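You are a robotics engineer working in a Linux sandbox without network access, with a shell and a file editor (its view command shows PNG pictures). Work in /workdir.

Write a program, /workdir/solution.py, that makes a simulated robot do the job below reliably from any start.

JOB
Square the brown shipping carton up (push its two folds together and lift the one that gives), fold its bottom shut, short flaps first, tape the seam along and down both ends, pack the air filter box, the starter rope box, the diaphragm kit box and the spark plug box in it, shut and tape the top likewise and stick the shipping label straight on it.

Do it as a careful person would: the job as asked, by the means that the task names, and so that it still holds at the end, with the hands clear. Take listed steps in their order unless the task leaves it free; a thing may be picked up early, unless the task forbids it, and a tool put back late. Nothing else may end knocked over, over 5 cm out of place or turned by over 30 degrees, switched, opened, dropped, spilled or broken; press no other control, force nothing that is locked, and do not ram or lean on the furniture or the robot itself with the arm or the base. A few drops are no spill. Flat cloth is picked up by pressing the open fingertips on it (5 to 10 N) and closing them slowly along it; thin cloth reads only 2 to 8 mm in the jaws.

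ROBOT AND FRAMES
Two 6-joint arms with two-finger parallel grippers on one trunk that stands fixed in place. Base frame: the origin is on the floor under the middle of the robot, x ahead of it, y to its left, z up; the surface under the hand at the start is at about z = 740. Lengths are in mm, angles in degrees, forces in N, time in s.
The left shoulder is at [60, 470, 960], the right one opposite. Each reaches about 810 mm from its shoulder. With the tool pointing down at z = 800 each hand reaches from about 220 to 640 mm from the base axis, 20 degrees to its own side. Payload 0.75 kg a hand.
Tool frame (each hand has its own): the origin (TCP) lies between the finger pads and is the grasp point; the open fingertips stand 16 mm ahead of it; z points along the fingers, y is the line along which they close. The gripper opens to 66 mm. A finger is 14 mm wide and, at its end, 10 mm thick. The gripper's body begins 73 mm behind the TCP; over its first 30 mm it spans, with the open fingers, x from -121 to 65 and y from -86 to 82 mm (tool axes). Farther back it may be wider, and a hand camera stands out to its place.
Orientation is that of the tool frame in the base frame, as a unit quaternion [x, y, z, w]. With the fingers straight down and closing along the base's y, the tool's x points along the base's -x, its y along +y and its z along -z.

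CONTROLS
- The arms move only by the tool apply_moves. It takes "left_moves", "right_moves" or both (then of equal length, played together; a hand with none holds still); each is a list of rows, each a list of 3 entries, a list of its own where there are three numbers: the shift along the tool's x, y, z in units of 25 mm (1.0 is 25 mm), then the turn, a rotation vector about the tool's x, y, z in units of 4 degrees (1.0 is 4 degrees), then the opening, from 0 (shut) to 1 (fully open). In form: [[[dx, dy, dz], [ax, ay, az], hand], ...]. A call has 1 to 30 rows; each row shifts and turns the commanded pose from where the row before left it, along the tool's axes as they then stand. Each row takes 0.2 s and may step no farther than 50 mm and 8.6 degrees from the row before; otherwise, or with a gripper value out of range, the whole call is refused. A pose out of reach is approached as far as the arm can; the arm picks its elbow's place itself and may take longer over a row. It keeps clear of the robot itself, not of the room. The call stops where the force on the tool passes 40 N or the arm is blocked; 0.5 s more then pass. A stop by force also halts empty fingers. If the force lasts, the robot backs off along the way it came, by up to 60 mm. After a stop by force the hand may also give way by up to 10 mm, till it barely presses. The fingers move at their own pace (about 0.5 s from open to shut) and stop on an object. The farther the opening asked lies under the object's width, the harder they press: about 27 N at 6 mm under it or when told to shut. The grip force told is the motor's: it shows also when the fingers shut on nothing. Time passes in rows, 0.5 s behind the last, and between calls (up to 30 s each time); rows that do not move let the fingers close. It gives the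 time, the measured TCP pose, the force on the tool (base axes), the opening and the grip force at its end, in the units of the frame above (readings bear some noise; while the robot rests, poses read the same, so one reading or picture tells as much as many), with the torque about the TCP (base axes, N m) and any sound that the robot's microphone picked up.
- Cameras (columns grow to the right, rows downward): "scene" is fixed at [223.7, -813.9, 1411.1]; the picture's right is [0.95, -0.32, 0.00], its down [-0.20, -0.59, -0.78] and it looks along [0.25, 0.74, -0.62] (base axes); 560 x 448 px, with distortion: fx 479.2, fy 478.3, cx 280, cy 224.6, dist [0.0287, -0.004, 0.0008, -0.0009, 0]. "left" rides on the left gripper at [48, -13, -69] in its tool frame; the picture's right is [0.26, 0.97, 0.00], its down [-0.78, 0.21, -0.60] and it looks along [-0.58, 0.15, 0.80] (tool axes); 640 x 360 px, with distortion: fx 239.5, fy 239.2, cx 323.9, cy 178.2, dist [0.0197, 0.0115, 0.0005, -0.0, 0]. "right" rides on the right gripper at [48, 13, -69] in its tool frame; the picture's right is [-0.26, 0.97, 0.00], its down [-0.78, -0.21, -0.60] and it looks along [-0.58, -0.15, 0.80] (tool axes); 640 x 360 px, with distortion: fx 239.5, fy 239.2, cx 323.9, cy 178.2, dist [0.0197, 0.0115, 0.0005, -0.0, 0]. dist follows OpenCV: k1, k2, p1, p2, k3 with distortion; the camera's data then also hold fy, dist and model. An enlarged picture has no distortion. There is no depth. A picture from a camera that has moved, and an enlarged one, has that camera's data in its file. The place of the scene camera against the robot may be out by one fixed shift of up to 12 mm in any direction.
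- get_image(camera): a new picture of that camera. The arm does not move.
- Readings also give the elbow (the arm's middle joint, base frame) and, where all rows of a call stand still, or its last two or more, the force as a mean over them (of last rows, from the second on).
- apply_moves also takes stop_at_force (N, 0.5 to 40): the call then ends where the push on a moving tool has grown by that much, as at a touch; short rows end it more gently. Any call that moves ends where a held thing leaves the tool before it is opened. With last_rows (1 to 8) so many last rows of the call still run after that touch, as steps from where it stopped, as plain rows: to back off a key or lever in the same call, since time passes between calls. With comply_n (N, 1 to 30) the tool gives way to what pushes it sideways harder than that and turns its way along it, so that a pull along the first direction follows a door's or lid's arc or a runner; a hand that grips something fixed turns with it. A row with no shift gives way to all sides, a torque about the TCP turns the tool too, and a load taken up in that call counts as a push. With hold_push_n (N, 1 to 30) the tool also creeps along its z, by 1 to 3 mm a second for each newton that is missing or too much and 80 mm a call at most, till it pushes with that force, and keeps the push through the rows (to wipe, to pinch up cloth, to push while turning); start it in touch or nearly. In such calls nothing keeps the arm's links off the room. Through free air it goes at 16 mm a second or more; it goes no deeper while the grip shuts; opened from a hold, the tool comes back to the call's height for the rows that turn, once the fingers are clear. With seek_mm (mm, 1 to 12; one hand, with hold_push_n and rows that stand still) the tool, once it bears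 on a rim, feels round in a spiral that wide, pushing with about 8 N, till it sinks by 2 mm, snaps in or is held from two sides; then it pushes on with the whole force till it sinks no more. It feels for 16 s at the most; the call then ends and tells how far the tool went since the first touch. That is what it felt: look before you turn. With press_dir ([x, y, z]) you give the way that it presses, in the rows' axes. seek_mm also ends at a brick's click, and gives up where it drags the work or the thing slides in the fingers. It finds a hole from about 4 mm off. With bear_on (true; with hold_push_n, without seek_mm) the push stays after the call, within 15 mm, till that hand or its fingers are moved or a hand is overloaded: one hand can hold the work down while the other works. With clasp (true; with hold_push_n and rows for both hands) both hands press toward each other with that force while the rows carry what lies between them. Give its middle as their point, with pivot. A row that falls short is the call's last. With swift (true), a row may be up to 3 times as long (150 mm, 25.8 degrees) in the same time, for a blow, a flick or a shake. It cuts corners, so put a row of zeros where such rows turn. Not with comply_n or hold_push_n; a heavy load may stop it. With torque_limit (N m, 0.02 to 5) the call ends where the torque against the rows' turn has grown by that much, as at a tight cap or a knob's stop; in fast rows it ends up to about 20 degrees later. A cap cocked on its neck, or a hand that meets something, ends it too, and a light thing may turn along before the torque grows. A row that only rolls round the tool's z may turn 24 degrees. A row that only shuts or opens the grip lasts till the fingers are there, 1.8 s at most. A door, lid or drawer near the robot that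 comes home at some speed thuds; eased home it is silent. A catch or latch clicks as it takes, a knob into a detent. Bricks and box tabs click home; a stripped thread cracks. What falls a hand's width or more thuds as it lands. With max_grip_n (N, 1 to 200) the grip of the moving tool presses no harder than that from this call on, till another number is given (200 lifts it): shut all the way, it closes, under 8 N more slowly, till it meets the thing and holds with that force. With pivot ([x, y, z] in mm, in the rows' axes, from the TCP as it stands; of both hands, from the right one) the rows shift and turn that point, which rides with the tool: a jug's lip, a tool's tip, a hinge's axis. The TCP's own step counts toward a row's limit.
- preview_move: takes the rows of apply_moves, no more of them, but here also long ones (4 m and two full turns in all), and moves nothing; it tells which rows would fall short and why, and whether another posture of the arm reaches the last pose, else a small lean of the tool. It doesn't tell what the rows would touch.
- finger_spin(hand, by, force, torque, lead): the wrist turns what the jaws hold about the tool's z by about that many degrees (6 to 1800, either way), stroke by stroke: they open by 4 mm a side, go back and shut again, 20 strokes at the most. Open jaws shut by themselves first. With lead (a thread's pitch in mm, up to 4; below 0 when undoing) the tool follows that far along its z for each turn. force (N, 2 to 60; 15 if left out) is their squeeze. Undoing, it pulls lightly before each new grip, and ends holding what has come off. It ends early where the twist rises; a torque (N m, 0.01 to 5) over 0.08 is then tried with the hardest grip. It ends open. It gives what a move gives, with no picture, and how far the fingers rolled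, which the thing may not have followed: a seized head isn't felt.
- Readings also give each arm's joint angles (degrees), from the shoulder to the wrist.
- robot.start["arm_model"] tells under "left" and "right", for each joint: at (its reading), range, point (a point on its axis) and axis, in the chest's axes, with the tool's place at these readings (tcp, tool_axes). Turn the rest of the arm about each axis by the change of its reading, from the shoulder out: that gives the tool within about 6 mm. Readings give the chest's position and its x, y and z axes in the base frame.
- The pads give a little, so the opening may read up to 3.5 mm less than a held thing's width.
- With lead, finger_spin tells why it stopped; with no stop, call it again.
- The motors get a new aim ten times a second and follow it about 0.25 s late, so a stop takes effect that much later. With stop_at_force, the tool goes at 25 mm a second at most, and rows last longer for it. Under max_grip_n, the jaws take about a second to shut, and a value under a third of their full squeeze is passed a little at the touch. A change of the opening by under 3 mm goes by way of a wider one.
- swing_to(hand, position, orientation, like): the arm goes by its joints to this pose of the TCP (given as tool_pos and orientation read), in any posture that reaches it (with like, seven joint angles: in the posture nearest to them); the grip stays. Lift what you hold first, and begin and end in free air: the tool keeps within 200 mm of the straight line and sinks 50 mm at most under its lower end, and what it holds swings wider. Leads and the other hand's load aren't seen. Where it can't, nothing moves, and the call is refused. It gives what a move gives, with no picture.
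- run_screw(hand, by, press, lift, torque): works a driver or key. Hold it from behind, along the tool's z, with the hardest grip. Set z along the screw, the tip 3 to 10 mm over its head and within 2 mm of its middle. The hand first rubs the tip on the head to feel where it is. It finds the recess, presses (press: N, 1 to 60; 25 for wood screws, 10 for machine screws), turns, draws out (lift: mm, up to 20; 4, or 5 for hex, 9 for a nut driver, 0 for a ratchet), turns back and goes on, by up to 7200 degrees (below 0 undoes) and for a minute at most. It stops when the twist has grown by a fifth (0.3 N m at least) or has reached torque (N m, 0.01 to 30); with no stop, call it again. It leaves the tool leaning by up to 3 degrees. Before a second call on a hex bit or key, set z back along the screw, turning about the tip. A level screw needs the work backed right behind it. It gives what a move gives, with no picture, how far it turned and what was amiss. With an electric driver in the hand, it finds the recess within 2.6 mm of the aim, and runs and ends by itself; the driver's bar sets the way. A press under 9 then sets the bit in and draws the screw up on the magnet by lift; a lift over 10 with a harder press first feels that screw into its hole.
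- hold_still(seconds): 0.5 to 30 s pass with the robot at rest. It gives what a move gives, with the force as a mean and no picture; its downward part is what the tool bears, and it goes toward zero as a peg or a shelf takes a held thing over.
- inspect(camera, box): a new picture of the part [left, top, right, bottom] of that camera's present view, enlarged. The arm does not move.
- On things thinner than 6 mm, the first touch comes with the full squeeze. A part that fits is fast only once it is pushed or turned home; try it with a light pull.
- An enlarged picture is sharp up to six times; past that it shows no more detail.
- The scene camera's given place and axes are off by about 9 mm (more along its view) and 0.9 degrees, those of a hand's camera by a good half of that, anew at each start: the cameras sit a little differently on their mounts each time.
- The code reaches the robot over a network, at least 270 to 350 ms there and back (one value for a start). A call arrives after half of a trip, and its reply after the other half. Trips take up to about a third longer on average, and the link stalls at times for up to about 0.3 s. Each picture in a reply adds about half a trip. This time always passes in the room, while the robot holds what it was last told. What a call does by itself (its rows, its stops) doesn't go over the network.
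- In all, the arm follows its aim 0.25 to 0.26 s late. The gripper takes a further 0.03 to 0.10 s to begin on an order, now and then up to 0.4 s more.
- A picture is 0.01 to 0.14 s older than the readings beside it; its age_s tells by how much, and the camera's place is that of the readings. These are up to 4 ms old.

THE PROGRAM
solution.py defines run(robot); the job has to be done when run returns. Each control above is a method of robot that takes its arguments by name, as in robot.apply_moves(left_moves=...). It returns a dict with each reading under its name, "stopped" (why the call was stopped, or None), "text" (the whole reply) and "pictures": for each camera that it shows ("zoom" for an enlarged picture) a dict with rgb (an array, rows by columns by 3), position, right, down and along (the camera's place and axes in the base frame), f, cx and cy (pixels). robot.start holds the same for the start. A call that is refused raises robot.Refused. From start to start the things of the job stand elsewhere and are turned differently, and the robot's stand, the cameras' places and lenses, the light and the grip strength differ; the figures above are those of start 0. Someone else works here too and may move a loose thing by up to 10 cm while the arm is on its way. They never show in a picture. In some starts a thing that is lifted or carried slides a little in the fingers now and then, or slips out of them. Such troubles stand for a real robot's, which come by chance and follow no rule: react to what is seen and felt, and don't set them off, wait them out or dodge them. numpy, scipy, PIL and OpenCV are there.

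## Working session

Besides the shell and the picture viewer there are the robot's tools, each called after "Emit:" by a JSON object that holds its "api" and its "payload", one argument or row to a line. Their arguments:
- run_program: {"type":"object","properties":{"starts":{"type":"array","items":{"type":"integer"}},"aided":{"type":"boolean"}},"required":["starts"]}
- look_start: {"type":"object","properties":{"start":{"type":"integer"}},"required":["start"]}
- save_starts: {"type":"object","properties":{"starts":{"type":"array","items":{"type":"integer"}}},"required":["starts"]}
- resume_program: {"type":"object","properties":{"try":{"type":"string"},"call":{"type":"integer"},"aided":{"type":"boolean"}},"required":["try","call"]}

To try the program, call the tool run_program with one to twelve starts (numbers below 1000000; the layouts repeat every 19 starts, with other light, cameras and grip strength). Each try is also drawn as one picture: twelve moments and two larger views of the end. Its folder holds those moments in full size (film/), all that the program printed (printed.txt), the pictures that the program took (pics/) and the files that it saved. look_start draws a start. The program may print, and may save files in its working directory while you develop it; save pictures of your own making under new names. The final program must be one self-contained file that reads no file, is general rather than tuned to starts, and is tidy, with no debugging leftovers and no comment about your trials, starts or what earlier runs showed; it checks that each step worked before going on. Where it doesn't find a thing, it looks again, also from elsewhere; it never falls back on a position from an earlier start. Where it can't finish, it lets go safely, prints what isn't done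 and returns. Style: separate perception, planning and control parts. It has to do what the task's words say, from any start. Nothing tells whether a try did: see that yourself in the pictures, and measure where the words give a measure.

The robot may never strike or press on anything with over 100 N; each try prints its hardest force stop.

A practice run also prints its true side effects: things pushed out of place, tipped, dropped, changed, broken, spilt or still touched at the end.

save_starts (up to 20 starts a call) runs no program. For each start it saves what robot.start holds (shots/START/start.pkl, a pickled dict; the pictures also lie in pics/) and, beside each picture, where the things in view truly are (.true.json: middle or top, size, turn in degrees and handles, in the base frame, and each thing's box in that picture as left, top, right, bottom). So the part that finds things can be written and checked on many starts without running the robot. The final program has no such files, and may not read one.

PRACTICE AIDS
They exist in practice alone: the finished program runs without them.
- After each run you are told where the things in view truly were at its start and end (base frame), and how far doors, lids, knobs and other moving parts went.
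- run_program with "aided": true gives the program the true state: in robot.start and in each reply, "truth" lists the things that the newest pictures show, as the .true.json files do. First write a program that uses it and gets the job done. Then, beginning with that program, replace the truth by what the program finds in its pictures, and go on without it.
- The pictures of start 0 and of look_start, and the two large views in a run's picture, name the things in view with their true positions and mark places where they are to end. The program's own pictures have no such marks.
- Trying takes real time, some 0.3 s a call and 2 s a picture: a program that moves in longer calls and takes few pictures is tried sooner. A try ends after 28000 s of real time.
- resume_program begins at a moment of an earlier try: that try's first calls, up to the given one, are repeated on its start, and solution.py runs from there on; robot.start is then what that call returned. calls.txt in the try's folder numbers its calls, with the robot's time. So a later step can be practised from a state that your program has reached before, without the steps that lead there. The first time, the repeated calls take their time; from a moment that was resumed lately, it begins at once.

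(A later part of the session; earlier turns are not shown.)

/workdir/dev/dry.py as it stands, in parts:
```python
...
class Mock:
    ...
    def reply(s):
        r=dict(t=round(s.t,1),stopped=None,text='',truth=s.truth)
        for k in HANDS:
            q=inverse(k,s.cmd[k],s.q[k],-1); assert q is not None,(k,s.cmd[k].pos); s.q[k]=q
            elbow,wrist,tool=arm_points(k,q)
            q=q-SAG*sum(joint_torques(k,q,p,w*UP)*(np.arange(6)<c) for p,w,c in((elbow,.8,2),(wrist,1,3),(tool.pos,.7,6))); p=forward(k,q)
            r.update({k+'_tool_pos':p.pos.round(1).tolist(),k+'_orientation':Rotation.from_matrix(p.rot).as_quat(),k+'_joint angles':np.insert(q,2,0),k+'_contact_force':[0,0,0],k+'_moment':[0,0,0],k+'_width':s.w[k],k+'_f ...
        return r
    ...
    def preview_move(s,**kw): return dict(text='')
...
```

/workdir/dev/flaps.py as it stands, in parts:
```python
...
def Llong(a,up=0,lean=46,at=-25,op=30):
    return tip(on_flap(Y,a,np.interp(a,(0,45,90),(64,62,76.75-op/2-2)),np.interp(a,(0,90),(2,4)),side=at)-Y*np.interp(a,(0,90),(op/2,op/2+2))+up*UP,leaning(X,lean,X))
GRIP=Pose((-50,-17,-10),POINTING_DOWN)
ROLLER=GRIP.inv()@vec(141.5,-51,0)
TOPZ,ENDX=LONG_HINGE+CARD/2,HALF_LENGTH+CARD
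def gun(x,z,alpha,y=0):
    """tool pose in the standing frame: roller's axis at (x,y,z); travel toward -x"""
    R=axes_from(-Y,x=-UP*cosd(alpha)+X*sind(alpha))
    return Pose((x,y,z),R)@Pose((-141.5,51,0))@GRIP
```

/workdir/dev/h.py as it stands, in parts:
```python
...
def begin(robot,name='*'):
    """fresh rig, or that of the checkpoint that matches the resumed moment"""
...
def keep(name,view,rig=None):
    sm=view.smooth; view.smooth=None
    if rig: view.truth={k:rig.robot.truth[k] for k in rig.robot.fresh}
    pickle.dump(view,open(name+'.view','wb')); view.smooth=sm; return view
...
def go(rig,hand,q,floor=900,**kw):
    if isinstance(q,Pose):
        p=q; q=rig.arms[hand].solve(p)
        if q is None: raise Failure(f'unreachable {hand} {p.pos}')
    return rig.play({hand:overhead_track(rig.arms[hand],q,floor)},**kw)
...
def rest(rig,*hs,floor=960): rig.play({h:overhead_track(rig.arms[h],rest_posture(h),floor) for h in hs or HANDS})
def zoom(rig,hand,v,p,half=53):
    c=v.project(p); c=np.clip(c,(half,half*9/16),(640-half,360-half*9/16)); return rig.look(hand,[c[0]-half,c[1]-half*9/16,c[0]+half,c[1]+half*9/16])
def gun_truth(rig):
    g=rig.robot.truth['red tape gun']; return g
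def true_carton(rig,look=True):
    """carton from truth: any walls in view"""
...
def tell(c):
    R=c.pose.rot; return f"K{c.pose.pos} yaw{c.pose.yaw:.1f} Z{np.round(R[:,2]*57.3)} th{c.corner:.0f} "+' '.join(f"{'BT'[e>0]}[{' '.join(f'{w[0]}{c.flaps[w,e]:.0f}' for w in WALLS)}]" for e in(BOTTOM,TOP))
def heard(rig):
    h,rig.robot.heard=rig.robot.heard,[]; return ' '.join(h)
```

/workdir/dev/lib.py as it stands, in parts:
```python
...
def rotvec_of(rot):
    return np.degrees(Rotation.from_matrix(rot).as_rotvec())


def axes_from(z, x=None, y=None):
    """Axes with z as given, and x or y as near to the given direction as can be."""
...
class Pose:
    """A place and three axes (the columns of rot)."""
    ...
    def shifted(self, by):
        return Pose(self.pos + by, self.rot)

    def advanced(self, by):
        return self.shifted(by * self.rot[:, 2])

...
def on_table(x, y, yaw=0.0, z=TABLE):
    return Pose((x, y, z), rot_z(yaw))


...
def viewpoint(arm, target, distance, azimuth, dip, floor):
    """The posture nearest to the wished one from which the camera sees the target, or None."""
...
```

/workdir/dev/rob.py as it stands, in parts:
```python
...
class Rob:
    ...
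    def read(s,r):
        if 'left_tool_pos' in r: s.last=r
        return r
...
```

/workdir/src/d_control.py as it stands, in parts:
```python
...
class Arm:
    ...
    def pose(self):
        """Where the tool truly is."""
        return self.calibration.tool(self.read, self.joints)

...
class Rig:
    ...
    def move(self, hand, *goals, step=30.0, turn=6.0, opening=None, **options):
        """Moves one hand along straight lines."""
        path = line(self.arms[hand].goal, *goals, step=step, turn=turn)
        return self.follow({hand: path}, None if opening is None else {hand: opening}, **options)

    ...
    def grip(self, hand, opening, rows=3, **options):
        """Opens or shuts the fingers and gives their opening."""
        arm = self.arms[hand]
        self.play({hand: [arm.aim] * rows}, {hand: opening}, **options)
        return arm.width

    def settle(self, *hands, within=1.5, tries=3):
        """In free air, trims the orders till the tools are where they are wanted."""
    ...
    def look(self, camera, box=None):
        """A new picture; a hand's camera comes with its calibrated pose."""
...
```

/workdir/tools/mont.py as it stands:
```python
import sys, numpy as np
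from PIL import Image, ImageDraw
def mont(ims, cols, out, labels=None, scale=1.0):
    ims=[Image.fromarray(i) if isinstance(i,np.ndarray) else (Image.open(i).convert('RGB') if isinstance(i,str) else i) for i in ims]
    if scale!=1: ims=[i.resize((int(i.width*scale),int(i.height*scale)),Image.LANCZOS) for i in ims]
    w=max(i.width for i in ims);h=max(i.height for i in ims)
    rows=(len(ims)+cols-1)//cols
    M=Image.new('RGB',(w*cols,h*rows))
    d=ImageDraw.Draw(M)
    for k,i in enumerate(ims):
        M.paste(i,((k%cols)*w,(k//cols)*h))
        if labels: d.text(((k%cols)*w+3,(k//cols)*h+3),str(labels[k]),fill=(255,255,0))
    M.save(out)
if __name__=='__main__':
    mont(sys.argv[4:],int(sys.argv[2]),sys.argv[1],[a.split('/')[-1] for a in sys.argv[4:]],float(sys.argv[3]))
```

Emit:
{"api": "resume_program", "payload": {
  "try": "034_start14",
  "call": 224,
  "aided": true
}}

```text
start 14: the program ran to its end; ended at 476 s after 23 calls; force stops 0; side effects: parcel gun is still touched; picture: runs/035_start14/film.png
truly, at the start (base frame, mm): brown shipping carton middle [405.0, 55.0, 742.0], turned -90.0 degrees; air filter box middle [289.0, 320.0, 757.0], turned -90.0 degrees; brown shipping carton inside top [360.0, 55.0, 818.0], turned -90.0 degrees; starter rope box middle [523.0, 217.0, 755.0], turned -177.0 degrees; diaphragm kit box middle [615.0, 103.0, 751.0], turned -94.0 degrees; spark plug box middle [427.0, 308.0, 753.0], turned 22.0 degrees; shipping label middle [605.0, -170.0, 815.0], turned -90.0 degrees; brown shipping carton back bottom flap middle [316.0, -95.0, 751.0], turned to 0.0 degrees (shut 90.0, open 0.0); brown shipping carton back wall middle [405.0, -95.0, 751.0], turned to 178.0 degrees (shut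 90.0, open 0.0); brown shipping carton back top flap middle [494.0, -95.0, 751.0], turned to 0.0 degrees (shut 90.0, open 0.0); brown shipping carton front bottom flap middle [316.0, 55.0, 742.0], turned to 0.0 degrees (shut 90.0, open 0.0); brown shipping carton left bottom flap middle [320.0, 90.0, 748.0], turned to 0.0 degrees (shut 90.0, open 0.0); brown shipping carton left wall middle [405.0, 90.0, 748.0], turned to 2.0 degrees (shut 90.0, open 0.0); brown shipping carton front top flap middle [494.0, 55.0, 742.0], turned to 0.0 degrees (shut 90.0, open 0.0); brown shipping carton left top flap middle [490.0, 90.0, 748.0], turned to 0.0 degrees (shut 90.0, open 0.0); red tape gun middle [449.0, -346.0, 769.0], turned 10.0 degrees
truly, at the end (base frame, mm): brown shipping carton middle [354.0, 89.0, 866.0], turned -93.0 degrees; air filter box middle [307.0, 460.0, 757.0], turned 1.0 degrees; brown shipping carton inside top [431.0, 85.0, 911.0], turned -93.0 degrees; starter rope box middle [539.0, 451.0, 755.0], turned -180.0 degrees; diaphragm kit box middle [615.0, 103.0, 751.0], turned -94.0 degrees; spark plug box middle [417.0, 490.0, 753.0], turned 1.0 degrees; shipping label middle [605.0, -170.0, 815.0], turned -90.0 degrees; red tape gun middle [416.0, -107.0, 987.0], turned 88.0 degrees; brown shipping carton back bottom flap middle [469.0, 77.0, 917.0], turned to 90.3 degrees (shut 90.0, open 0.0); brown shipping carton left bottom flap middle [432.0, 156.0, 913.0], turned to 90.0 degrees (shut 90.0, open 0.0); brown shipping carton back wall middle [507.0, 75.0, 866.0], turned to 92.5 degrees (shut 90.0, open 0.0); brown shipping carton right bottom flap middle [429.0, 8.0, 913.0], turned to 90.0 degrees (shut 90.0, open 0.0); brown shipping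 carton front bottom flap middle [392.0, 87.0, 917.0], turned to 90.2 degrees (shut 90.0, open 0.0); brown shipping carton right wall middle [425.0, -30.0, 866.0], turned to 87.5 degrees (shut 90.0, open 0.0); brown shipping carton left wall middle [436.0, 194.0, 866.0], turned to 87.5 degrees (shut 90.0, open 0.0); brown shipping carton back top flap middle [507.0, 75.0, 778.0], turned to 0.2 degrees (shut 90.0, open 0.0)
truly, parts that move: brown shipping carton back bottom flap turns from 90 (shut) to 0 (open) degrees: 0 at the start, 0 to 90.4 on the way, 90.3 at the end; brown shipping carton back wall turns from 90 (shut) to 0 (open) degrees: 178 at the start, 92.5 to 178 on the way, 92.5 at the end; brown shipping carton back top flap turns from 90 (shut) to 0 (open) degrees: 0 at the start, 0 to 11.4 on the way, 0.2 at the end; brown shipping carton front bottom flap turns from 90 (shut) to 0 (open) degrees: 0 at the start, 0 to 90.3 on the way, 90.2 at the end; brown shipping carton left bottom flap turns from 90 (shut) to 0 (open) degrees: 0 at the start, 0 to 90.1 on the way, 90 at the end; brown shipping carton left wall turns from 90 (shut) to 0 (open) degrees: 2 at the start, 2 to 87.5 on the way, 87.5 at the end; brown shipping carton front top flap turns from 90 (shut) to 0 (open) degrees: 0 at the start, 0 to 12.1 on the way, 4 at the end; brown shipping carton left top flap turns from 90 (shut) to 0 (open) degrees: 0 at the start, 0 to 0 on the way, 0 at the end
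resumed 034_start14/ck_taped1.pkl
left off K[418.4  25.2 866.4] yaw-91.9 Z[ -0.  -0. -57.] th88 B[l90 r90 f90 b90 [-0.5 -3.9 -0.1] roller [52.8 -3.9 56.8] gunc [-41.3  14.7  -7.1] []  225:rip
3N K[418.7  25.2 866.3] yaw-92.1 Z[  0.   0. -57.] th88 B[l90 r90 f90 b90 [ 2.8  9.  -4.5] roller [23.6  1.2 60.1] gunc [-42.   14.4  -7.6] []  
lifted K[418.7  25.2 866.3] yaw-92.1 Z[  0.   0. -57.] th88 B[l90 r90 f90 b90 [ 0.6  1.5 -6.9] roller [ 20.1   2.4 100.6] gunc [-41.8  13.8  -7.3] []  
down K[418.7  25.2 866.3] yaw-92.1 Z[  0.   0. -57.] th88 B[l90 r90 f90 b90 [-2.2 -7.   0.7] roller [-12.7  -0.2  56.9] gunc [-41.5  14.3  -7.6] []  236:snap, rip
-30  [ 2.1  7.2 -2.5]
-45  [1.8 5.5 1. ]
-55  [-3.1 -7.  22.3]
-65  [ 1.  -3.3 13.2]
tilted K[437.4  69.5 866. ] yaw-92.4 Z[ -0.   0. -57.] th88 B[l90 r90 f90 b90 [ 1.  -3.3 13.2] roller [-14.1  19.6  89.1] gunc [-45.4   7.8  -6.6] []  
up K[430.6  82.  866.2] yaw-92.7 Z[  0.  -0. -57.] th88 B[l90 r90 f90 b90 [ 0.   0.1 -8.1] roller [-21.8   0.3 104.7] gunc [-44.8  14.   -6. ] []
```

```bash
cd /workdir; python3 tools/mont.py v/a.png 2 1.0 runs/035_start14/pics/*zoom.png; grep -A1 apply runs/035_start14/log.txt | grep -v "^--\|get_im" | cut -c1-200 | sed 's/L\[.*w3[0-9.]* R/R/'
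```

```text
#225 apply_moves {} rows=[9] t=449.9 R[417.8, -16.1, 1121.1] F[-1.2, -4.8, 0.1] w22.0 stop=None
   heard: rip
#226 apply_moves {} rows=[8] t=452.4 R[417.9, -16.0, 1121.1] F[-0.5, -3.9, -0.1] w22.0 stop=None
#229 apply_moves {} rows=[2] t=454.6 R[419.3, -20.1, 1122.0] F[2.8, 9.0, -4.5] w22.0 stop=None
#232 apply_moves {} rows=[7] t=457.7 R[418.1, -19.6, 1162.7] F[0.6, 1.5, -6.9] w22.0 stop=None
#235 apply_moves {} rows=[9] t=461.3 R[418.9, 9.8, 1130.1] F[-2.3, -8.2, -4.9] w22.0 stop=None
#236 apply_moves {} rows=[2] t=462.4 R[421.2, 19.2, 1119.7] F[-2.2, -7.0, 0.7] w22.0 stop=None
   heard: snap, rip
#239 apply_moves {} rows=[10] t=466.2 R[416.1, -67.9, 1079.7] F[2.1, 7.2, -2.5] w22.0 stop=None
#240 apply_moves {} rows=[5] t=468.0 R[414.7, -101.9, 1049.4] F[1.8, 5.5, 1.0] w22.0 stop=None
#241 apply_moves {} rows=[4] t=469.6 R[423.3, -127.4, 1039.5] F[-3.1, -7.0, 22.3] w22.0 stop=None
#242 apply_moves {} rows=[4] t=471.2 R[425.8, -141.3, 996.3] F[1.0, -3.3, 13.2] w24.1 stop=None
#245 apply_moves {} rows=[8] t=474.5 R[415.2, -131.2, 1019.6] F[0.0, 0.1, -8.1] w21.9 stop=None
```

View /workdir/v/a.png

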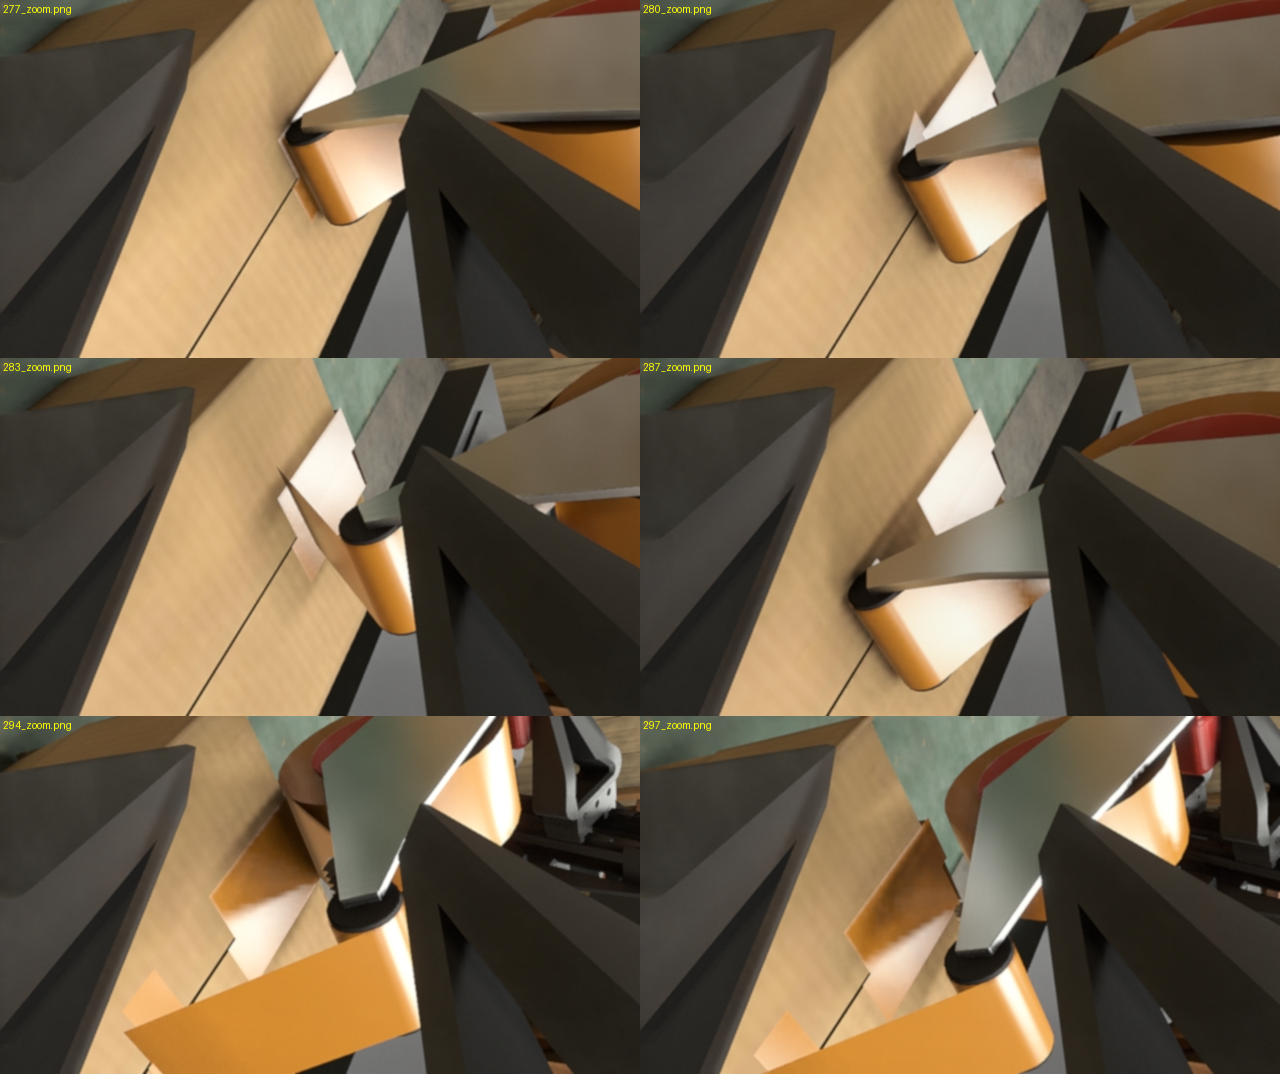

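```bash
cd /workdir; cat > solution.py <<'EOF'
import sys; sys.path.insert(0,'/workdir/dev')
from flaps import *
def run(robot):
    rig,st=begin(robot,'taped1'); F=st['flat']; T=vec(0,0,TIP); S=st['S']; a=rig.right
    def say(tag): print(tag,a.force,'roller',S.inv()@(a.pose@ROLLER),rig.reply['stopped'] or '',heard(rig))
    def see(tag):
        v=rig.look('left'); c=true_carton(rig,False); say(tag+' '+tell(c)[:34])
        zoom(rig,'left',v,S@vec(30,0,TOPZ+15),130)
    def mv(h,*ps,**k): return rig.move(h,*[S@p for p in ps],**k)
    def press(n,f): a.push=(ROLLER,-f*(S.rot@n))
    rig.left.push=None; mv('left',Llong(90,15,op=36),Llong(90,70,op=36).shifted(-X*60),step=15)
    go(rig,'left',viewpoint(rig.left,S@vec(10,0,TOPZ),250,-140,42,900),940,openings={'left':66}); Z=57
    for f,x in((7,30),(4,5),(2,-20)):
        press(UP,f); mv('right',gun(x,Z,10),step=5); say(f'{f}N')
    a.push=None
    for z in range(20,141,20):
        mv('right',gun(-20,Z+z,10),step=5); say(f'lift {z}')
        if z in(40,140): see('')
    mv('right',gun(-60,Z+20,10)); mv('right',gun(-60,Z,10),step=5); say('touch'); press(UP,7); mv('right',gun(-60,Z,10)); say('press'); mv('right',gun(-80,Z,10),step=5); say('roll')
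    a.push=None; mv('right',gun(-80,Z+10,10),step=5)
    for x in (-95,-110,-125,-140,-155): mv('right',gun(x,Z+10,10),step=5); say(f'air {x}')
    see('end')
EOF
cd dev; python3 dry.py 034_start14 taped1 | cut -c1-150 | tail -1
```

```text
lift 80 [0. 0. 0.] roller [-16.8   3.5 143.3]  Traceback (most recent call last):
  File "/workdir/dev/dry.py", line 30, in <module>
    m=Mock(d['rig'],d['t'],d['truth']); runpy.run_path('/workdir/solution.py')['run'](m); print('dry ok, t',round(m.t-d['t']),'call',d['n'])
                                        ~~~~~~~~~~~~~~~~~~~~~~~~~~~~~~~~~~~~~~~~~~~~~^^^
  File "/workdir/solution.py", line 17, in run
    mv('right',gun(-20,Z+z,10),step=5); say(f'lift {z}')
    ~~^^^^^^^^^^^^^^^^^^^^^^^^^^^^^^^^
  File "/workdir/solution.py", line 9, in mv
    def mv(h,*ps,**k): return rig.move(h,*[S@p for p in ps],**k)
                              ~~~~~~~~^^^^^^^^^^^^^^^^^^^^^^^^^^
  File "/workdir/dev/lib.py", line 676, in move
    return self.follow({hand: path}, None if opening is None else {hand: opening}, **options)
           ~~~~~~~~~~~^^^^^^^^^^^^^^^^^^^^^^^^^^^^^^^^^^^^^^^^^^^^^^^^^^^^^^^^^^^^^^^^^^^^^^^
  File "/workdir/dev/lib.py", line 670, in follow
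    raise Failure(f"the {hand} hand cannot reach along its way to {paths[hand][-1].pos.round()}")
lib.Failure: the right hand cannot reach along its way to [ 429.   43. 1217.]
```

```bash
cd /workdir; python3 - <<'EOF'
s=open('solution.py').read()
a=s.index("    for f,x in((7"); 
s=s[:a]+'''    for f,x in((7,35),(4,10),(2,-15)):
        press(UP,f); mv('right',gun(x,Z,0),step=5); say(f'{f}N')
    a.push=None
    for z in range(20,121,20):
        mv('right',gun(-15,Z+z,-z/5),step=5); say(f'lift {z}')
        if z in(40,120): see('')
    mv('right',gun(70,Z+20,0)); mv('right',gun(70,Z,0),step=5); say('touch'); press(UP,7); mv('right',gun(70,Z,0)); say('press'); mv('right',gun(50,Z,0),step=5); say('roll')
    a.push=None; mv('right',gun(50,Z+10,0),step=5)
    for x in (30,10,-10,-30,-50): mv('right',gun(x,Z+10,-10),step=5); say(f'air {x}')
    see('end')
'''
open('solution.py','w').write(s)
EOF
cd dev; python3 dry.py 034_start14 taped1 | cut -c1-150 | tail -1
```

```text
dry ok, t 35 call 224
```

Emit:
{"api": "resume_program", "payload": {
  "try": "034_start14",
  "call": 224,
  "aided": true
}}

```text
start 14: the program ran to its end; ended at 486 s after 27 calls; force stops 0; side effects: parcel gun is still touched; picture: runs/036_start14/film.png
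truly, at the start (base frame, mm): brown shipping carton middle [405.0, 55.0, 742.0], turned -90.0 degrees; air filter box middle [289.0, 320.0, 757.0], turned -90.0 degrees; brown shipping carton inside top [360.0, 55.0, 818.0], turned -90.0 degrees; starter rope box middle [523.0, 217.0, 755.0], turned -177.0 degrees; diaphragm kit box middle [615.0, 103.0, 751.0], turned -94.0 degrees; spark plug box middle [427.0, 308.0, 753.0], turned 22.0 degrees; shipping label middle [605.0, -170.0, 815.0], turned -90.0 degrees; brown shipping carton back bottom flap middle [316.0, -95.0, 751.0], turned to 0.0 degrees (shut 90.0, open 0.0); brown shipping carton back wall middle [405.0, -95.0, 751.0], turned to 178.0 degrees (shut 90.0, open 0.0); brown shipping carton back top flap middle [494.0, -95.0, 751.0], turned to 0.0 degrees (shut 90.0, open 0.0); brown shipping carton front bottom flap middle [316.0, 55.0, 742.0], turned to 0.0 degrees (shut 90.0, open 0.0); brown shipping carton left bottom flap middle [320.0, 90.0, 748.0], turned to 0.0 degrees (shut 90.0, open 0.0); brown shipping carton left wall middle [405.0, 90.0, 748.0], turned to 2.0 degrees (shut 90.0, open 0.0); brown shipping carton front top flap middle [494.0, 55.0, 742.0], turned to 0.0 degrees (shut 90.0, open 0.0); brown shipping carton left top flap middle [490.0, 90.0, 748.0], turned to 0.0 degrees (shut 90.0, open 0.0); red tape gun middle [449.0, -346.0, 769.0], turned 10.0 degrees
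truly, at the end (base frame, mm): brown shipping carton middle [343.0, 31.0, 866.0], turned -92.0 degrees; air filter box middle [307.0, 460.0, 757.0], turned 1.0 degrees; brown shipping carton inside top [420.0, 28.0, 911.0], turned -92.0 degrees; starter rope box middle [539.0, 451.0, 755.0], turned -180.0 degrees; diaphragm kit box middle [615.0, 103.0, 751.0], turned -94.0 degrees; spark plug box middle [417.0, 490.0, 753.0], turned 1.0 degrees; shipping label middle [605.0, -170.0, 815.0], turned -90.0 degrees; red tape gun middle [419.0, -1.0, 1075.0], turned 84.0 degrees; brown shipping carton back bottom flap middle [458.0, 20.0, 917.0], turned to 90.2 degrees (shut 90.0, open 0.0); brown shipping carton left bottom flap middle [421.0, 99.0, 913.0], turned to 89.9 degrees (shut 90.0, open 0.0); brown shipping carton back wall middle [497.0, 19.0, 866.0], turned to 92.5 degrees (shut 90.0, open 0.0); brown shipping carton front bottom flap middle [382.0, 30.0, 917.0], turned to 90.2 degrees (shut 90.0, open 0.0); brown shipping carton left wall middle [424.0, 137.0, 866.0], turned to 87.5 degrees (shut 90.0, open 0.0); brown shipping carton right bottom flap middle [419.0, -49.0, 913.0], turned to 89.9 degrees (shut 90.0, open 0.0); brown shipping carton right wall middle [416.0, -87.0, 866.0], turned to 87.5 degrees (shut 90.0, open 0.0); brown shipping carton back top flap middle [496.0, 19.0, 778.0], turned to 0.8 degrees (shut 90.0, open 0.0)
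truly, parts that move: brown shipping carton back bottom flap turns from 90 (shut) to 0 (open) degrees: 0 at the start, 0 to 90.3 on the way, 90.2 at the end; brown shipping carton back wall turns from 90 (shut) to 0 (open) degrees: 178 at the start, 92.5 to 178 on the way, 92.5 at the end; brown shipping carton back top flap turns from 90 (shut) to 0 (open) degrees: 0 at the start, 0 to 0.8 on the way, 0.8 at the end; brown shipping carton front bottom flap turns from 90 (shut) to 0 (open) degrees: 0 at the start, 0 to 90.3 on the way, 90.2 at the end; brown shipping carton left bottom flap turns from 90 (shut) to 0 (open) degrees: 0 at the start, 0 to 90 on the way, 89.9 at the end; brown shipping carton left wall turns from 90 (shut) to 0 (open) degrees: 2 at the start, 2 to 87.5 on the way, 87.5 at the end; brown shipping carton front top flap turns from 90 (shut) to 0 (open) degrees: 0 at the start, 0 to 10.2 on the way, 2.1 at the end; brown shipping carton left top flap turns from 90 (shut) to 0 (open) degrees: 0 at the start, 0 to 0 on the way, 0 at the end
resumed 034_start14/ck_taped1.pkl
7N [2.6 6.7 1.6] roller [39.4  0.2 56.6]  225:rip
4N [-1.7 -6.9 -1.2] roller [13.5  2.2 56.8]  228:rip
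2N [-2.4 -8.5 -3.5] roller [-11.8   1.8  56.9]  
lift 20 [ 3.3 10.4 -4.5] roller [-14.9   2.8  79.7]  
lift 40 [ 3.8 10.2 -3.7] roller [-15.2   2.2  99.2]  
 K[420.   25.1 866.3] yaw-92.0 Z[   [ 3.8 10.2 -3.7] roller [-15.2   2.2  99.2]  
lift 60 [ 1.8  7.1 -4.7] roller [-15.1   2.1 118.4]  
lift 80 [ 2.7  9.2 -4.2] roller [-15.9   2.1 138.6]  235:snap
lift 100 [ 3.5  9.6 -4. ] roller [-14.7   1.2 158.7]  
lift 120 [ 3.3  9.  -2.9] roller [-15.    1.9 179.2]  
 K[420.   25.  866.2] yaw-92.0 Z[   [ 3.3  9.  -2.9] roller [-15.    1.9 179.2]  
touch [ 0.2  0.5 -1.7] roller [70.3  3.3 60.2]  
press [-1.3 -1.9  6.9] roller [72.2  2.8 56.5]  242:rip
roll [-1.6 -6.4  3.3] roller [55.6  1.8 56.6]  243:rip
air 30 [ 2.9  7.9 -5.3] roller [28.8  1.7 69.1]  
air 10 [-1.  -6.8 -4. ] roller [11.3  1.5 70.5]  
air -10 [-1.6 -7.8 -5.3] roller [-9.2  1.3 70.4]  
air -30 [-2.6 -7.5 -4.4] roller [-28.4   1.1  70.5]  
air -50 [-1.8 -7.9 -4.4] roller [-48.4   1.1  70.7]  249:snap
end K[420.1  25.  866.2] yaw-92.0 Z[   [-1.8 -7.9 -4.4] roller [-48.4   1.1  70.7]
```

```bash
cd /workdir; python3 tools/mont.py v/a.png 2 1.2 runs/036_start14/pics/*zoom.png
```

```text
(no output)
```

View /workdir/v/a.png

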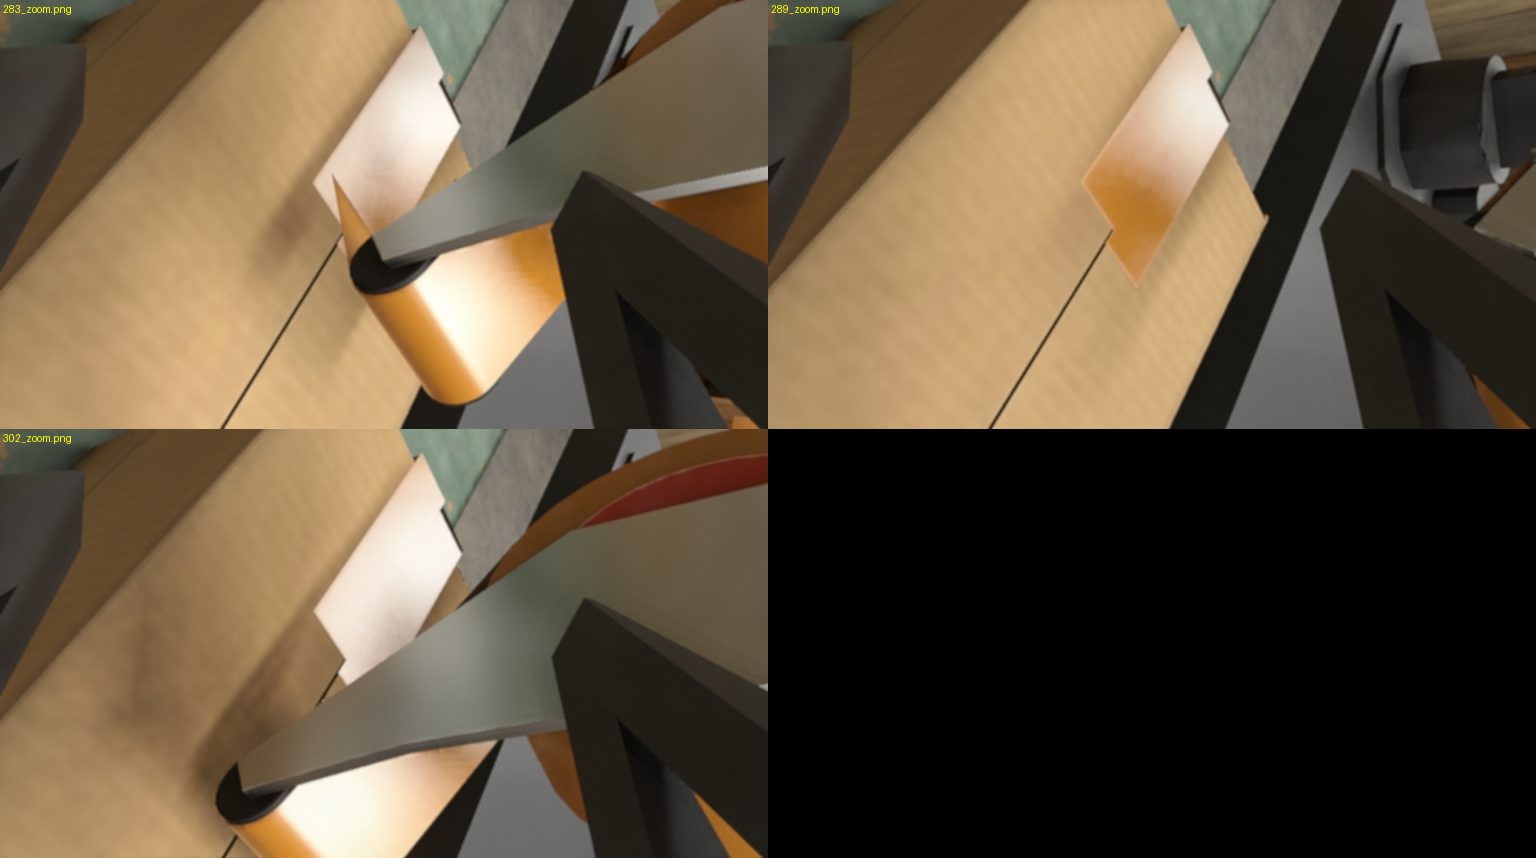

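```bash
cd /workdir; python3 tools/mont.py v/a.png 3 1.0 shots/0/pics/*scene.png shots/3/pics/*scene.png shots/5/pics/*scene.png shots/7/pics/*scene.png shots/9/pics/*scene.png shots/12/pics/*scene.png; grep -rh "itself\|own body\|trunk" runs/*/log.txt | cut -c1-400 | sort | uniq -c | sort -rn | head -5
```

```text
(no output)
```

View /workdir/v/a.png

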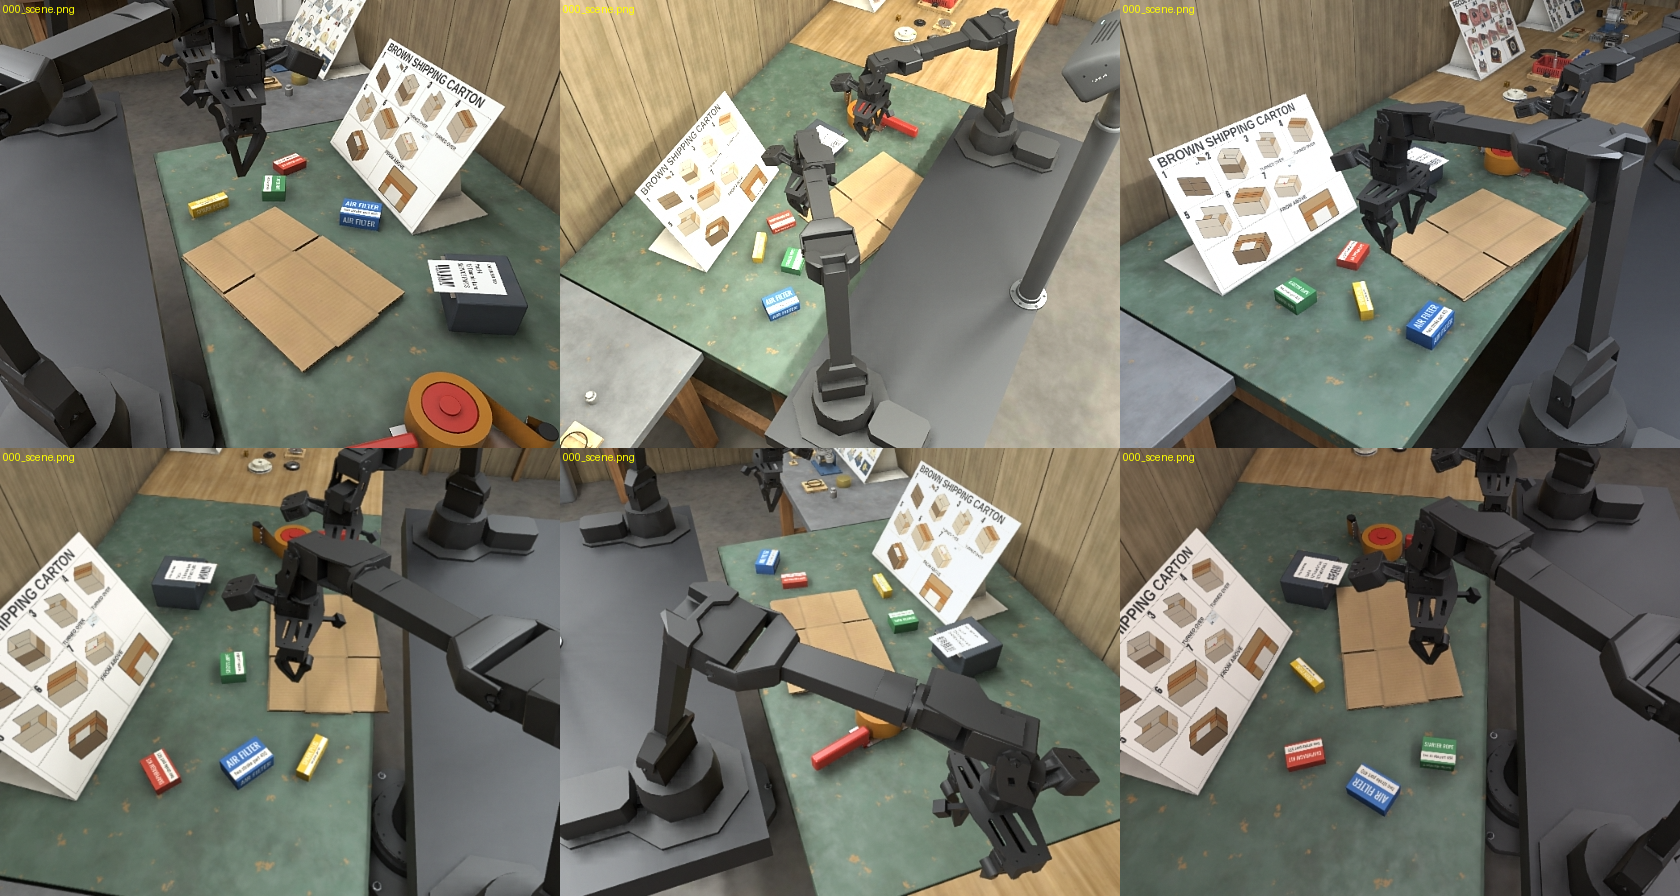

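```bash
cd /workdir; cat > solution.py <<'EOF'
import sys; sys.path.insert(0,'/workdir/dev')
from flaps import *
def run(robot):
    rig,st=begin(robot,'taped1'); F=st['flat']; T=vec(0,0,TIP); S=st['S']; a=rig.right
    def mv(h,*ps,**k): return rig.move(h,*[S@p for p in ps],**k)
    a.push=None; mv('right',gun(70,110,0),gun(230,110,-20)); print(heard(rig))
    G=on_table(449,-346,10,769)
    rig.move('right',(G@GRIP).shifted(UP*200),(G@GRIP).shifted(UP*30)); rig.settle('right'); rig.move('right',(G@GRIP).shifted(UP*2),step=8); a.carry=None
    rig.grip('right',66); rig.move('right',(G@GRIP).shifted(UP*100)); rig.look('scene'); print(gun_truth(rig))
    go(rig,'right',viewpoint(a,S@vec(ENDX,0,30),220,90,30,830),850); v=rig.look('right'); keep('wall',v,rig); keep('wallz',zoom(rig,'right',v,S@vec(ENDX,0,25),130),rig); print(tell(true_carton(rig,False)))
    rig.left.push=None; mv('left',Llong(90,15,op=36),Llong(90,70,op=36).shifted(-X*60),step=15); rest(rig,'left')
    go(rig,'right',viewpoint(a,S@vec(60,0,50),200,90,70,930),950); v=rig.look('right'); keep('top',v,rig)
    # trunk envelope
    def prev(P):
        p=a.ordered.inv()@P; r=robot.preview_move(right_moves=[[(p.pos/25).tolist(),(rotvec_of(p.rot)/4).tolist(),1]]); return r['text'].replace('\n',' ')[:230]
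    go(rig,'right',Pose((330,-100,1050),axes_from((0.9,0.42,0),x=UP)),950)
    for w in ((190,60,900),(160,60,900),(130,60,900),(100,60,900),(130,60,940),(100,60,980),(70,0,980),(160,60,870)):
        P=Pose(w,axes_from((0.9,0.42,-0.1),x=(0,1,1))).advanced(200); print(w,prev(P))
EOF
cd dev; python3 dry.py 034_start14 taped1 | cut -c1-150 | tail -1
```

```text
dry ok, t 36 call 224
```

Emit:
{"api": "resume_program", "payload": {
  "try": "034_start14",
  "call": 224,
  "aided": true
}}

```text
start 14: the program ran to its end; ended at 488 s after 25 calls; force stops 0; side effects: none; picture: runs/037_start14/film.png
truly, at the start (base frame, mm): brown shipping carton middle [405.0, 55.0, 742.0], turned -90.0 degrees; air filter box middle [289.0, 320.0, 757.0], turned -90.0 degrees; brown shipping carton inside top [360.0, 55.0, 818.0], turned -90.0 degrees; starter rope box middle [523.0, 217.0, 755.0], turned -177.0 degrees; diaphragm kit box middle [615.0, 103.0, 751.0], turned -94.0 degrees; spark plug box middle [427.0, 308.0, 753.0], turned 22.0 degrees; shipping label middle [605.0, -170.0, 815.0], turned -90.0 degrees; brown shipping carton back bottom flap middle [316.0, -95.0, 751.0], turned to 0.0 degrees (shut 90.0, open 0.0); brown shipping carton back wall middle [405.0, -95.0, 751.0], turned to 178.0 degrees (shut 90.0, open 0.0); brown shipping carton back top flap middle [494.0, -95.0, 751.0], turned to 0.0 degrees (shut 90.0, open 0.0); brown shipping carton front bottom flap middle [316.0, 55.0, 742.0], turned to 0.0 degrees (shut 90.0, open 0.0); brown shipping carton left bottom flap middle [320.0, 90.0, 748.0], turned to 0.0 degrees (shut 90.0, open 0.0); brown shipping carton left wall middle [405.0, 90.0, 748.0], turned to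 2.0 degrees (shut 90.0, open 0.0); brown shipping carton front top flap middle [494.0, 55.0, 742.0], turned to 0.0 degrees (shut 90.0, open 0.0); brown shipping carton left top flap middle [490.0, 90.0, 748.0], turned to 0.0 degrees (shut 90.0, open 0.0); red tape gun middle [449.0, -346.0, 769.0], turned 10.0 degrees
truly, at the end (base frame, mm): brown shipping carton middle [339.0, 34.0, 866.0], turned -92.0 degrees; air filter box middle [307.0, 460.0, 757.0], turned 1.0 degrees; brown shipping carton inside top [416.0, 31.0, 911.0], turned -92.0 degrees; starter rope box middle [539.0, 451.0, 755.0], turned -180.0 degrees; diaphragm kit box middle [615.0, 103.0, 751.0], turned -94.0 degrees; spark plug box middle [417.0, 490.0, 753.0], turned 1.0 degrees; shipping label middle [605.0, -170.0, 815.0], turned -90.0 degrees; brown shipping carton right bottom flap middle [415.0, -46.0, 913.0], turned to 90.0 degrees (shut 90.0, open 0.0); brown shipping carton front bottom flap middle [377.0, 32.0, 917.0], turned to 90.3 degrees (shut 90.0, open 0.0); brown shipping carton right wall middle [412.0, -84.0, 866.0], turned to 87.5 degrees (shut 90.0, open 0.0); brown shipping carton back bottom flap middle [454.0, 24.0, 917.0], turned to 90.3 degrees (shut 90.0, open 0.0); brown shipping carton left bottom flap middle [417.0, 102.0, 913.0], turned to 90.0 degrees (shut 90.0, open 0.0); brown shipping carton back wall middle [492.0, 22.0, 866.0], turned to 92.5 degrees (shut 90.0, open 0.0); brown shipping carton right top flap middle [412.0, -84.0, 782.0], turned to -0.0 degrees (shut 90.0, open 0.0); brown shipping carton front top flap middle [340.0, 34.0, 778.0], turned to 0.7 degrees (shut 90.0, open 0.0); brown shipping carton left wall middle [420.0, 140.0, 866.0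], turned to 87.5 degrees (shut 90.0, open 0.0)
truly, parts that move: brown shipping carton back bottom flap turns from 90 (shut) to 0 (open) degrees: 0 at the start, 0 to 90.3 on the way, 90.3 at the end; brown shipping carton back wall turns from 90 (shut) to 0 (open) degrees: 178 at the start, 92.5 to 178 on the way, 92.5 at the end; brown shipping carton back top flap turns from 90 (shut) to 0 (open) degrees: 0 at the start, 0 to 2.7 on the way, 0.5 at the end; brown shipping carton front bottom flap turns from 90 (shut) to 0 (open) degrees: 0 at the start, 0 to 90.3 on the way, 90.3 at the end; brown shipping carton left bottom flap turns from 90 (shut) to 0 (open) degrees: 0 at the start, 0 to 90 on the way, 90 at the end; brown shipping carton left wall turns from 90 (shut) to 0 (open) degrees: 2 at the start, 2 to 87.5 on the way, 87.5 at the end; brown shipping carton front top flap turns from 90 (shut) to 0 (open) degrees: 0 at the start, 0 to 10.2 on the way, 0.7 at the end; brown shipping carton left top flap turns from 90 (shut) to 0 (open) degrees: 0 at the start, 0 to 0 on the way, 0 at the end
resumed 034_start14/ck_taped1.pkl
225:rip, snap
{'name': 'red tape gun', 'centre': [448.0, -345.0, 769.0], 'size': [307.0, 125.0, 58.0], 'yaw': 12.0, 'tilt': 0, 'foot_top_z': [740.0, 798.0], 'handles': [[360.0, -381.0, 769.0]]}
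K[420.8  23.7 865.9] yaw-92.9 Z[  0.  -0. -57.] th88 B[l90 r90 f90 b90] T[l0 r-0 f10 b3]
(190, 60, 900) every row is in reach
(160, 60, 900) every row is in reach
(130, 60, 900) right hand would fall short: row 1 (row 1: the arm would meet the robot's body; short by 23.0 mm and 4.0 degrees; no clear posture reaches the last pose from here; it does with the tool turned by [-3.0, 9.0, 11.0] degrees about th
(100, 60, 900) right hand would fall short: row 1 (row 1: the arm would meet the robot's body; short by 58.0 mm and 8.0 degrees; no clear posture reaches the last pose from here; it does with the tool turned by [-6.0, 19.0, 22.0] degrees about t
(130, 60, 940) every row is in reach
(100, 60, 980) every row is in reach
(70, 0, 980) every row is in reach
(160, 60, 870) right hand would fall short: row 1 (row 1: the arm would meet the robot's body; short by 10.0 mm and 1.0 degrees; no clear posture reaches the last pose from here; it does with the tool turned by [-3.0, 9.0, 11.0] degrees about th
```

```bash
cd /workdir; ls runs/037_start14/pics/*.png; python3 tools/mont.py v/a.png 2 1.2 runs/037_start14/pics/*right.png runs/037_start14/pics/*zoom.png
```

```text
runs/037_start14/pics/283_scene.png
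runs/037_start14/pics/285_right.png
runs/037_start14/pics/286_zoom.png
runs/037_start14/pics/290_right.png
```

View /workdir/v/a.png

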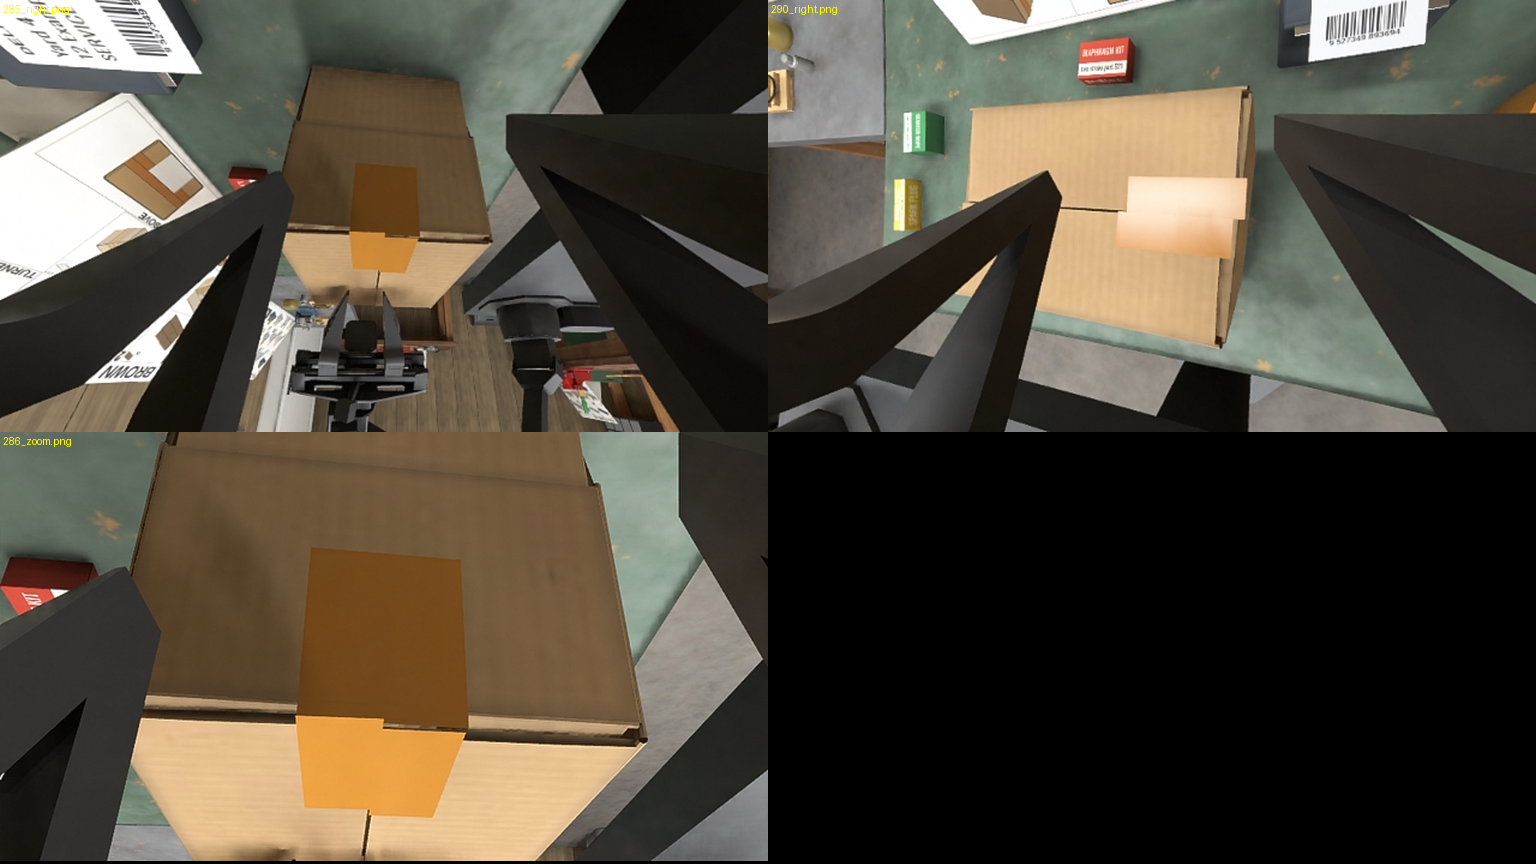

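```bash
cd /workdir; cat dev/lay.py
```

```text
import json,glob,cv2,numpy as np
from lib import *
def things(k):
    T={}
    for f in glob.glob(f'/workdir/shots/{k}/pics/*.true.json'):
        for t in json.load(open(f))['things']: T[t['name'].replace('brown shipping carton ','').replace('brown shipping ','')]=t
    return T
if __name__=='__main__':
    S=0.33; W,H=int(1150*S),int(800*S); im=np.full((H*5,W*4,3),255,np.uint8)
    for k in range(19):
        T=things(k); o=np.array([(k%4)*W,(k//4)*H])
        def px(p): p=np.atleast_2d(p); return (np.c_[(520-p[:,1]),(900-p[:,0])]*S+o).astype(np.int32)
        def rect(P,x0,x1,y0,y1,c,fill=True):
            q=px(P@np.array([(x0,y0,0),(x1,y0,0),(x1,y1,0),(x0,y1,0)])); (cv2.fillPoly(im,[q],c) if fill else cv2.polylines(im,[q],True,c))
        for x in range(200,900,100): cv2.line(im,tuple(px((x,520))[0]),tuple(px((x,-620))[0]),(225,225,225) if x!=400 else (160,160,160))
        for y in range(-600,600,100): cv2.line(im,tuple(px((150,y))[0]),tuple(px((850,y))[0]),(225,225,225) if y else (160,160,160))
        for n,c in (('carton',(120,170,210)),('air filter box',(200,90,30)),('starter rope box',(40,140,40)),('diaphragm kit box',(40,40,200)),('spark plug box',(0,200,230)),('shipping label',(90,90,90)),('red tape gun',(0,90,255)),('carton leaflet',(200,0,200))):
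            if n not in T: continue
            t=T[n]; P=on_table(*t['centre'][:2],t['yaw']); s=t['size']
            if n=='carton': rect(P,-110,260,-127,127,c); rect(P,-110,110,-51,51,(0,0,0),False)
            elif n=='shipping label': rect(P,-60,60,-33,85,c); rect(P,-38,38,-57,57,(200,200,200))
            else: rect(P,-s[0]/2,s[0]/2,-s[1]/2,s[1]/2,c,n not in('red tape gun','carton leaflet'))
        cv2.putText(im,str(k),tuple(o+(5,20)),0,.6,(0,0,0),2)
        print(k,{n[:6]:[int(v) for v in T[n]['centre'][:2]]+[int(T[n]['yaw'])] for n in ('carton','shipping label','red tape gun','carton leaflet') if n in T})
    cv2.imwrite('/workdir/v/a.png',im)
```

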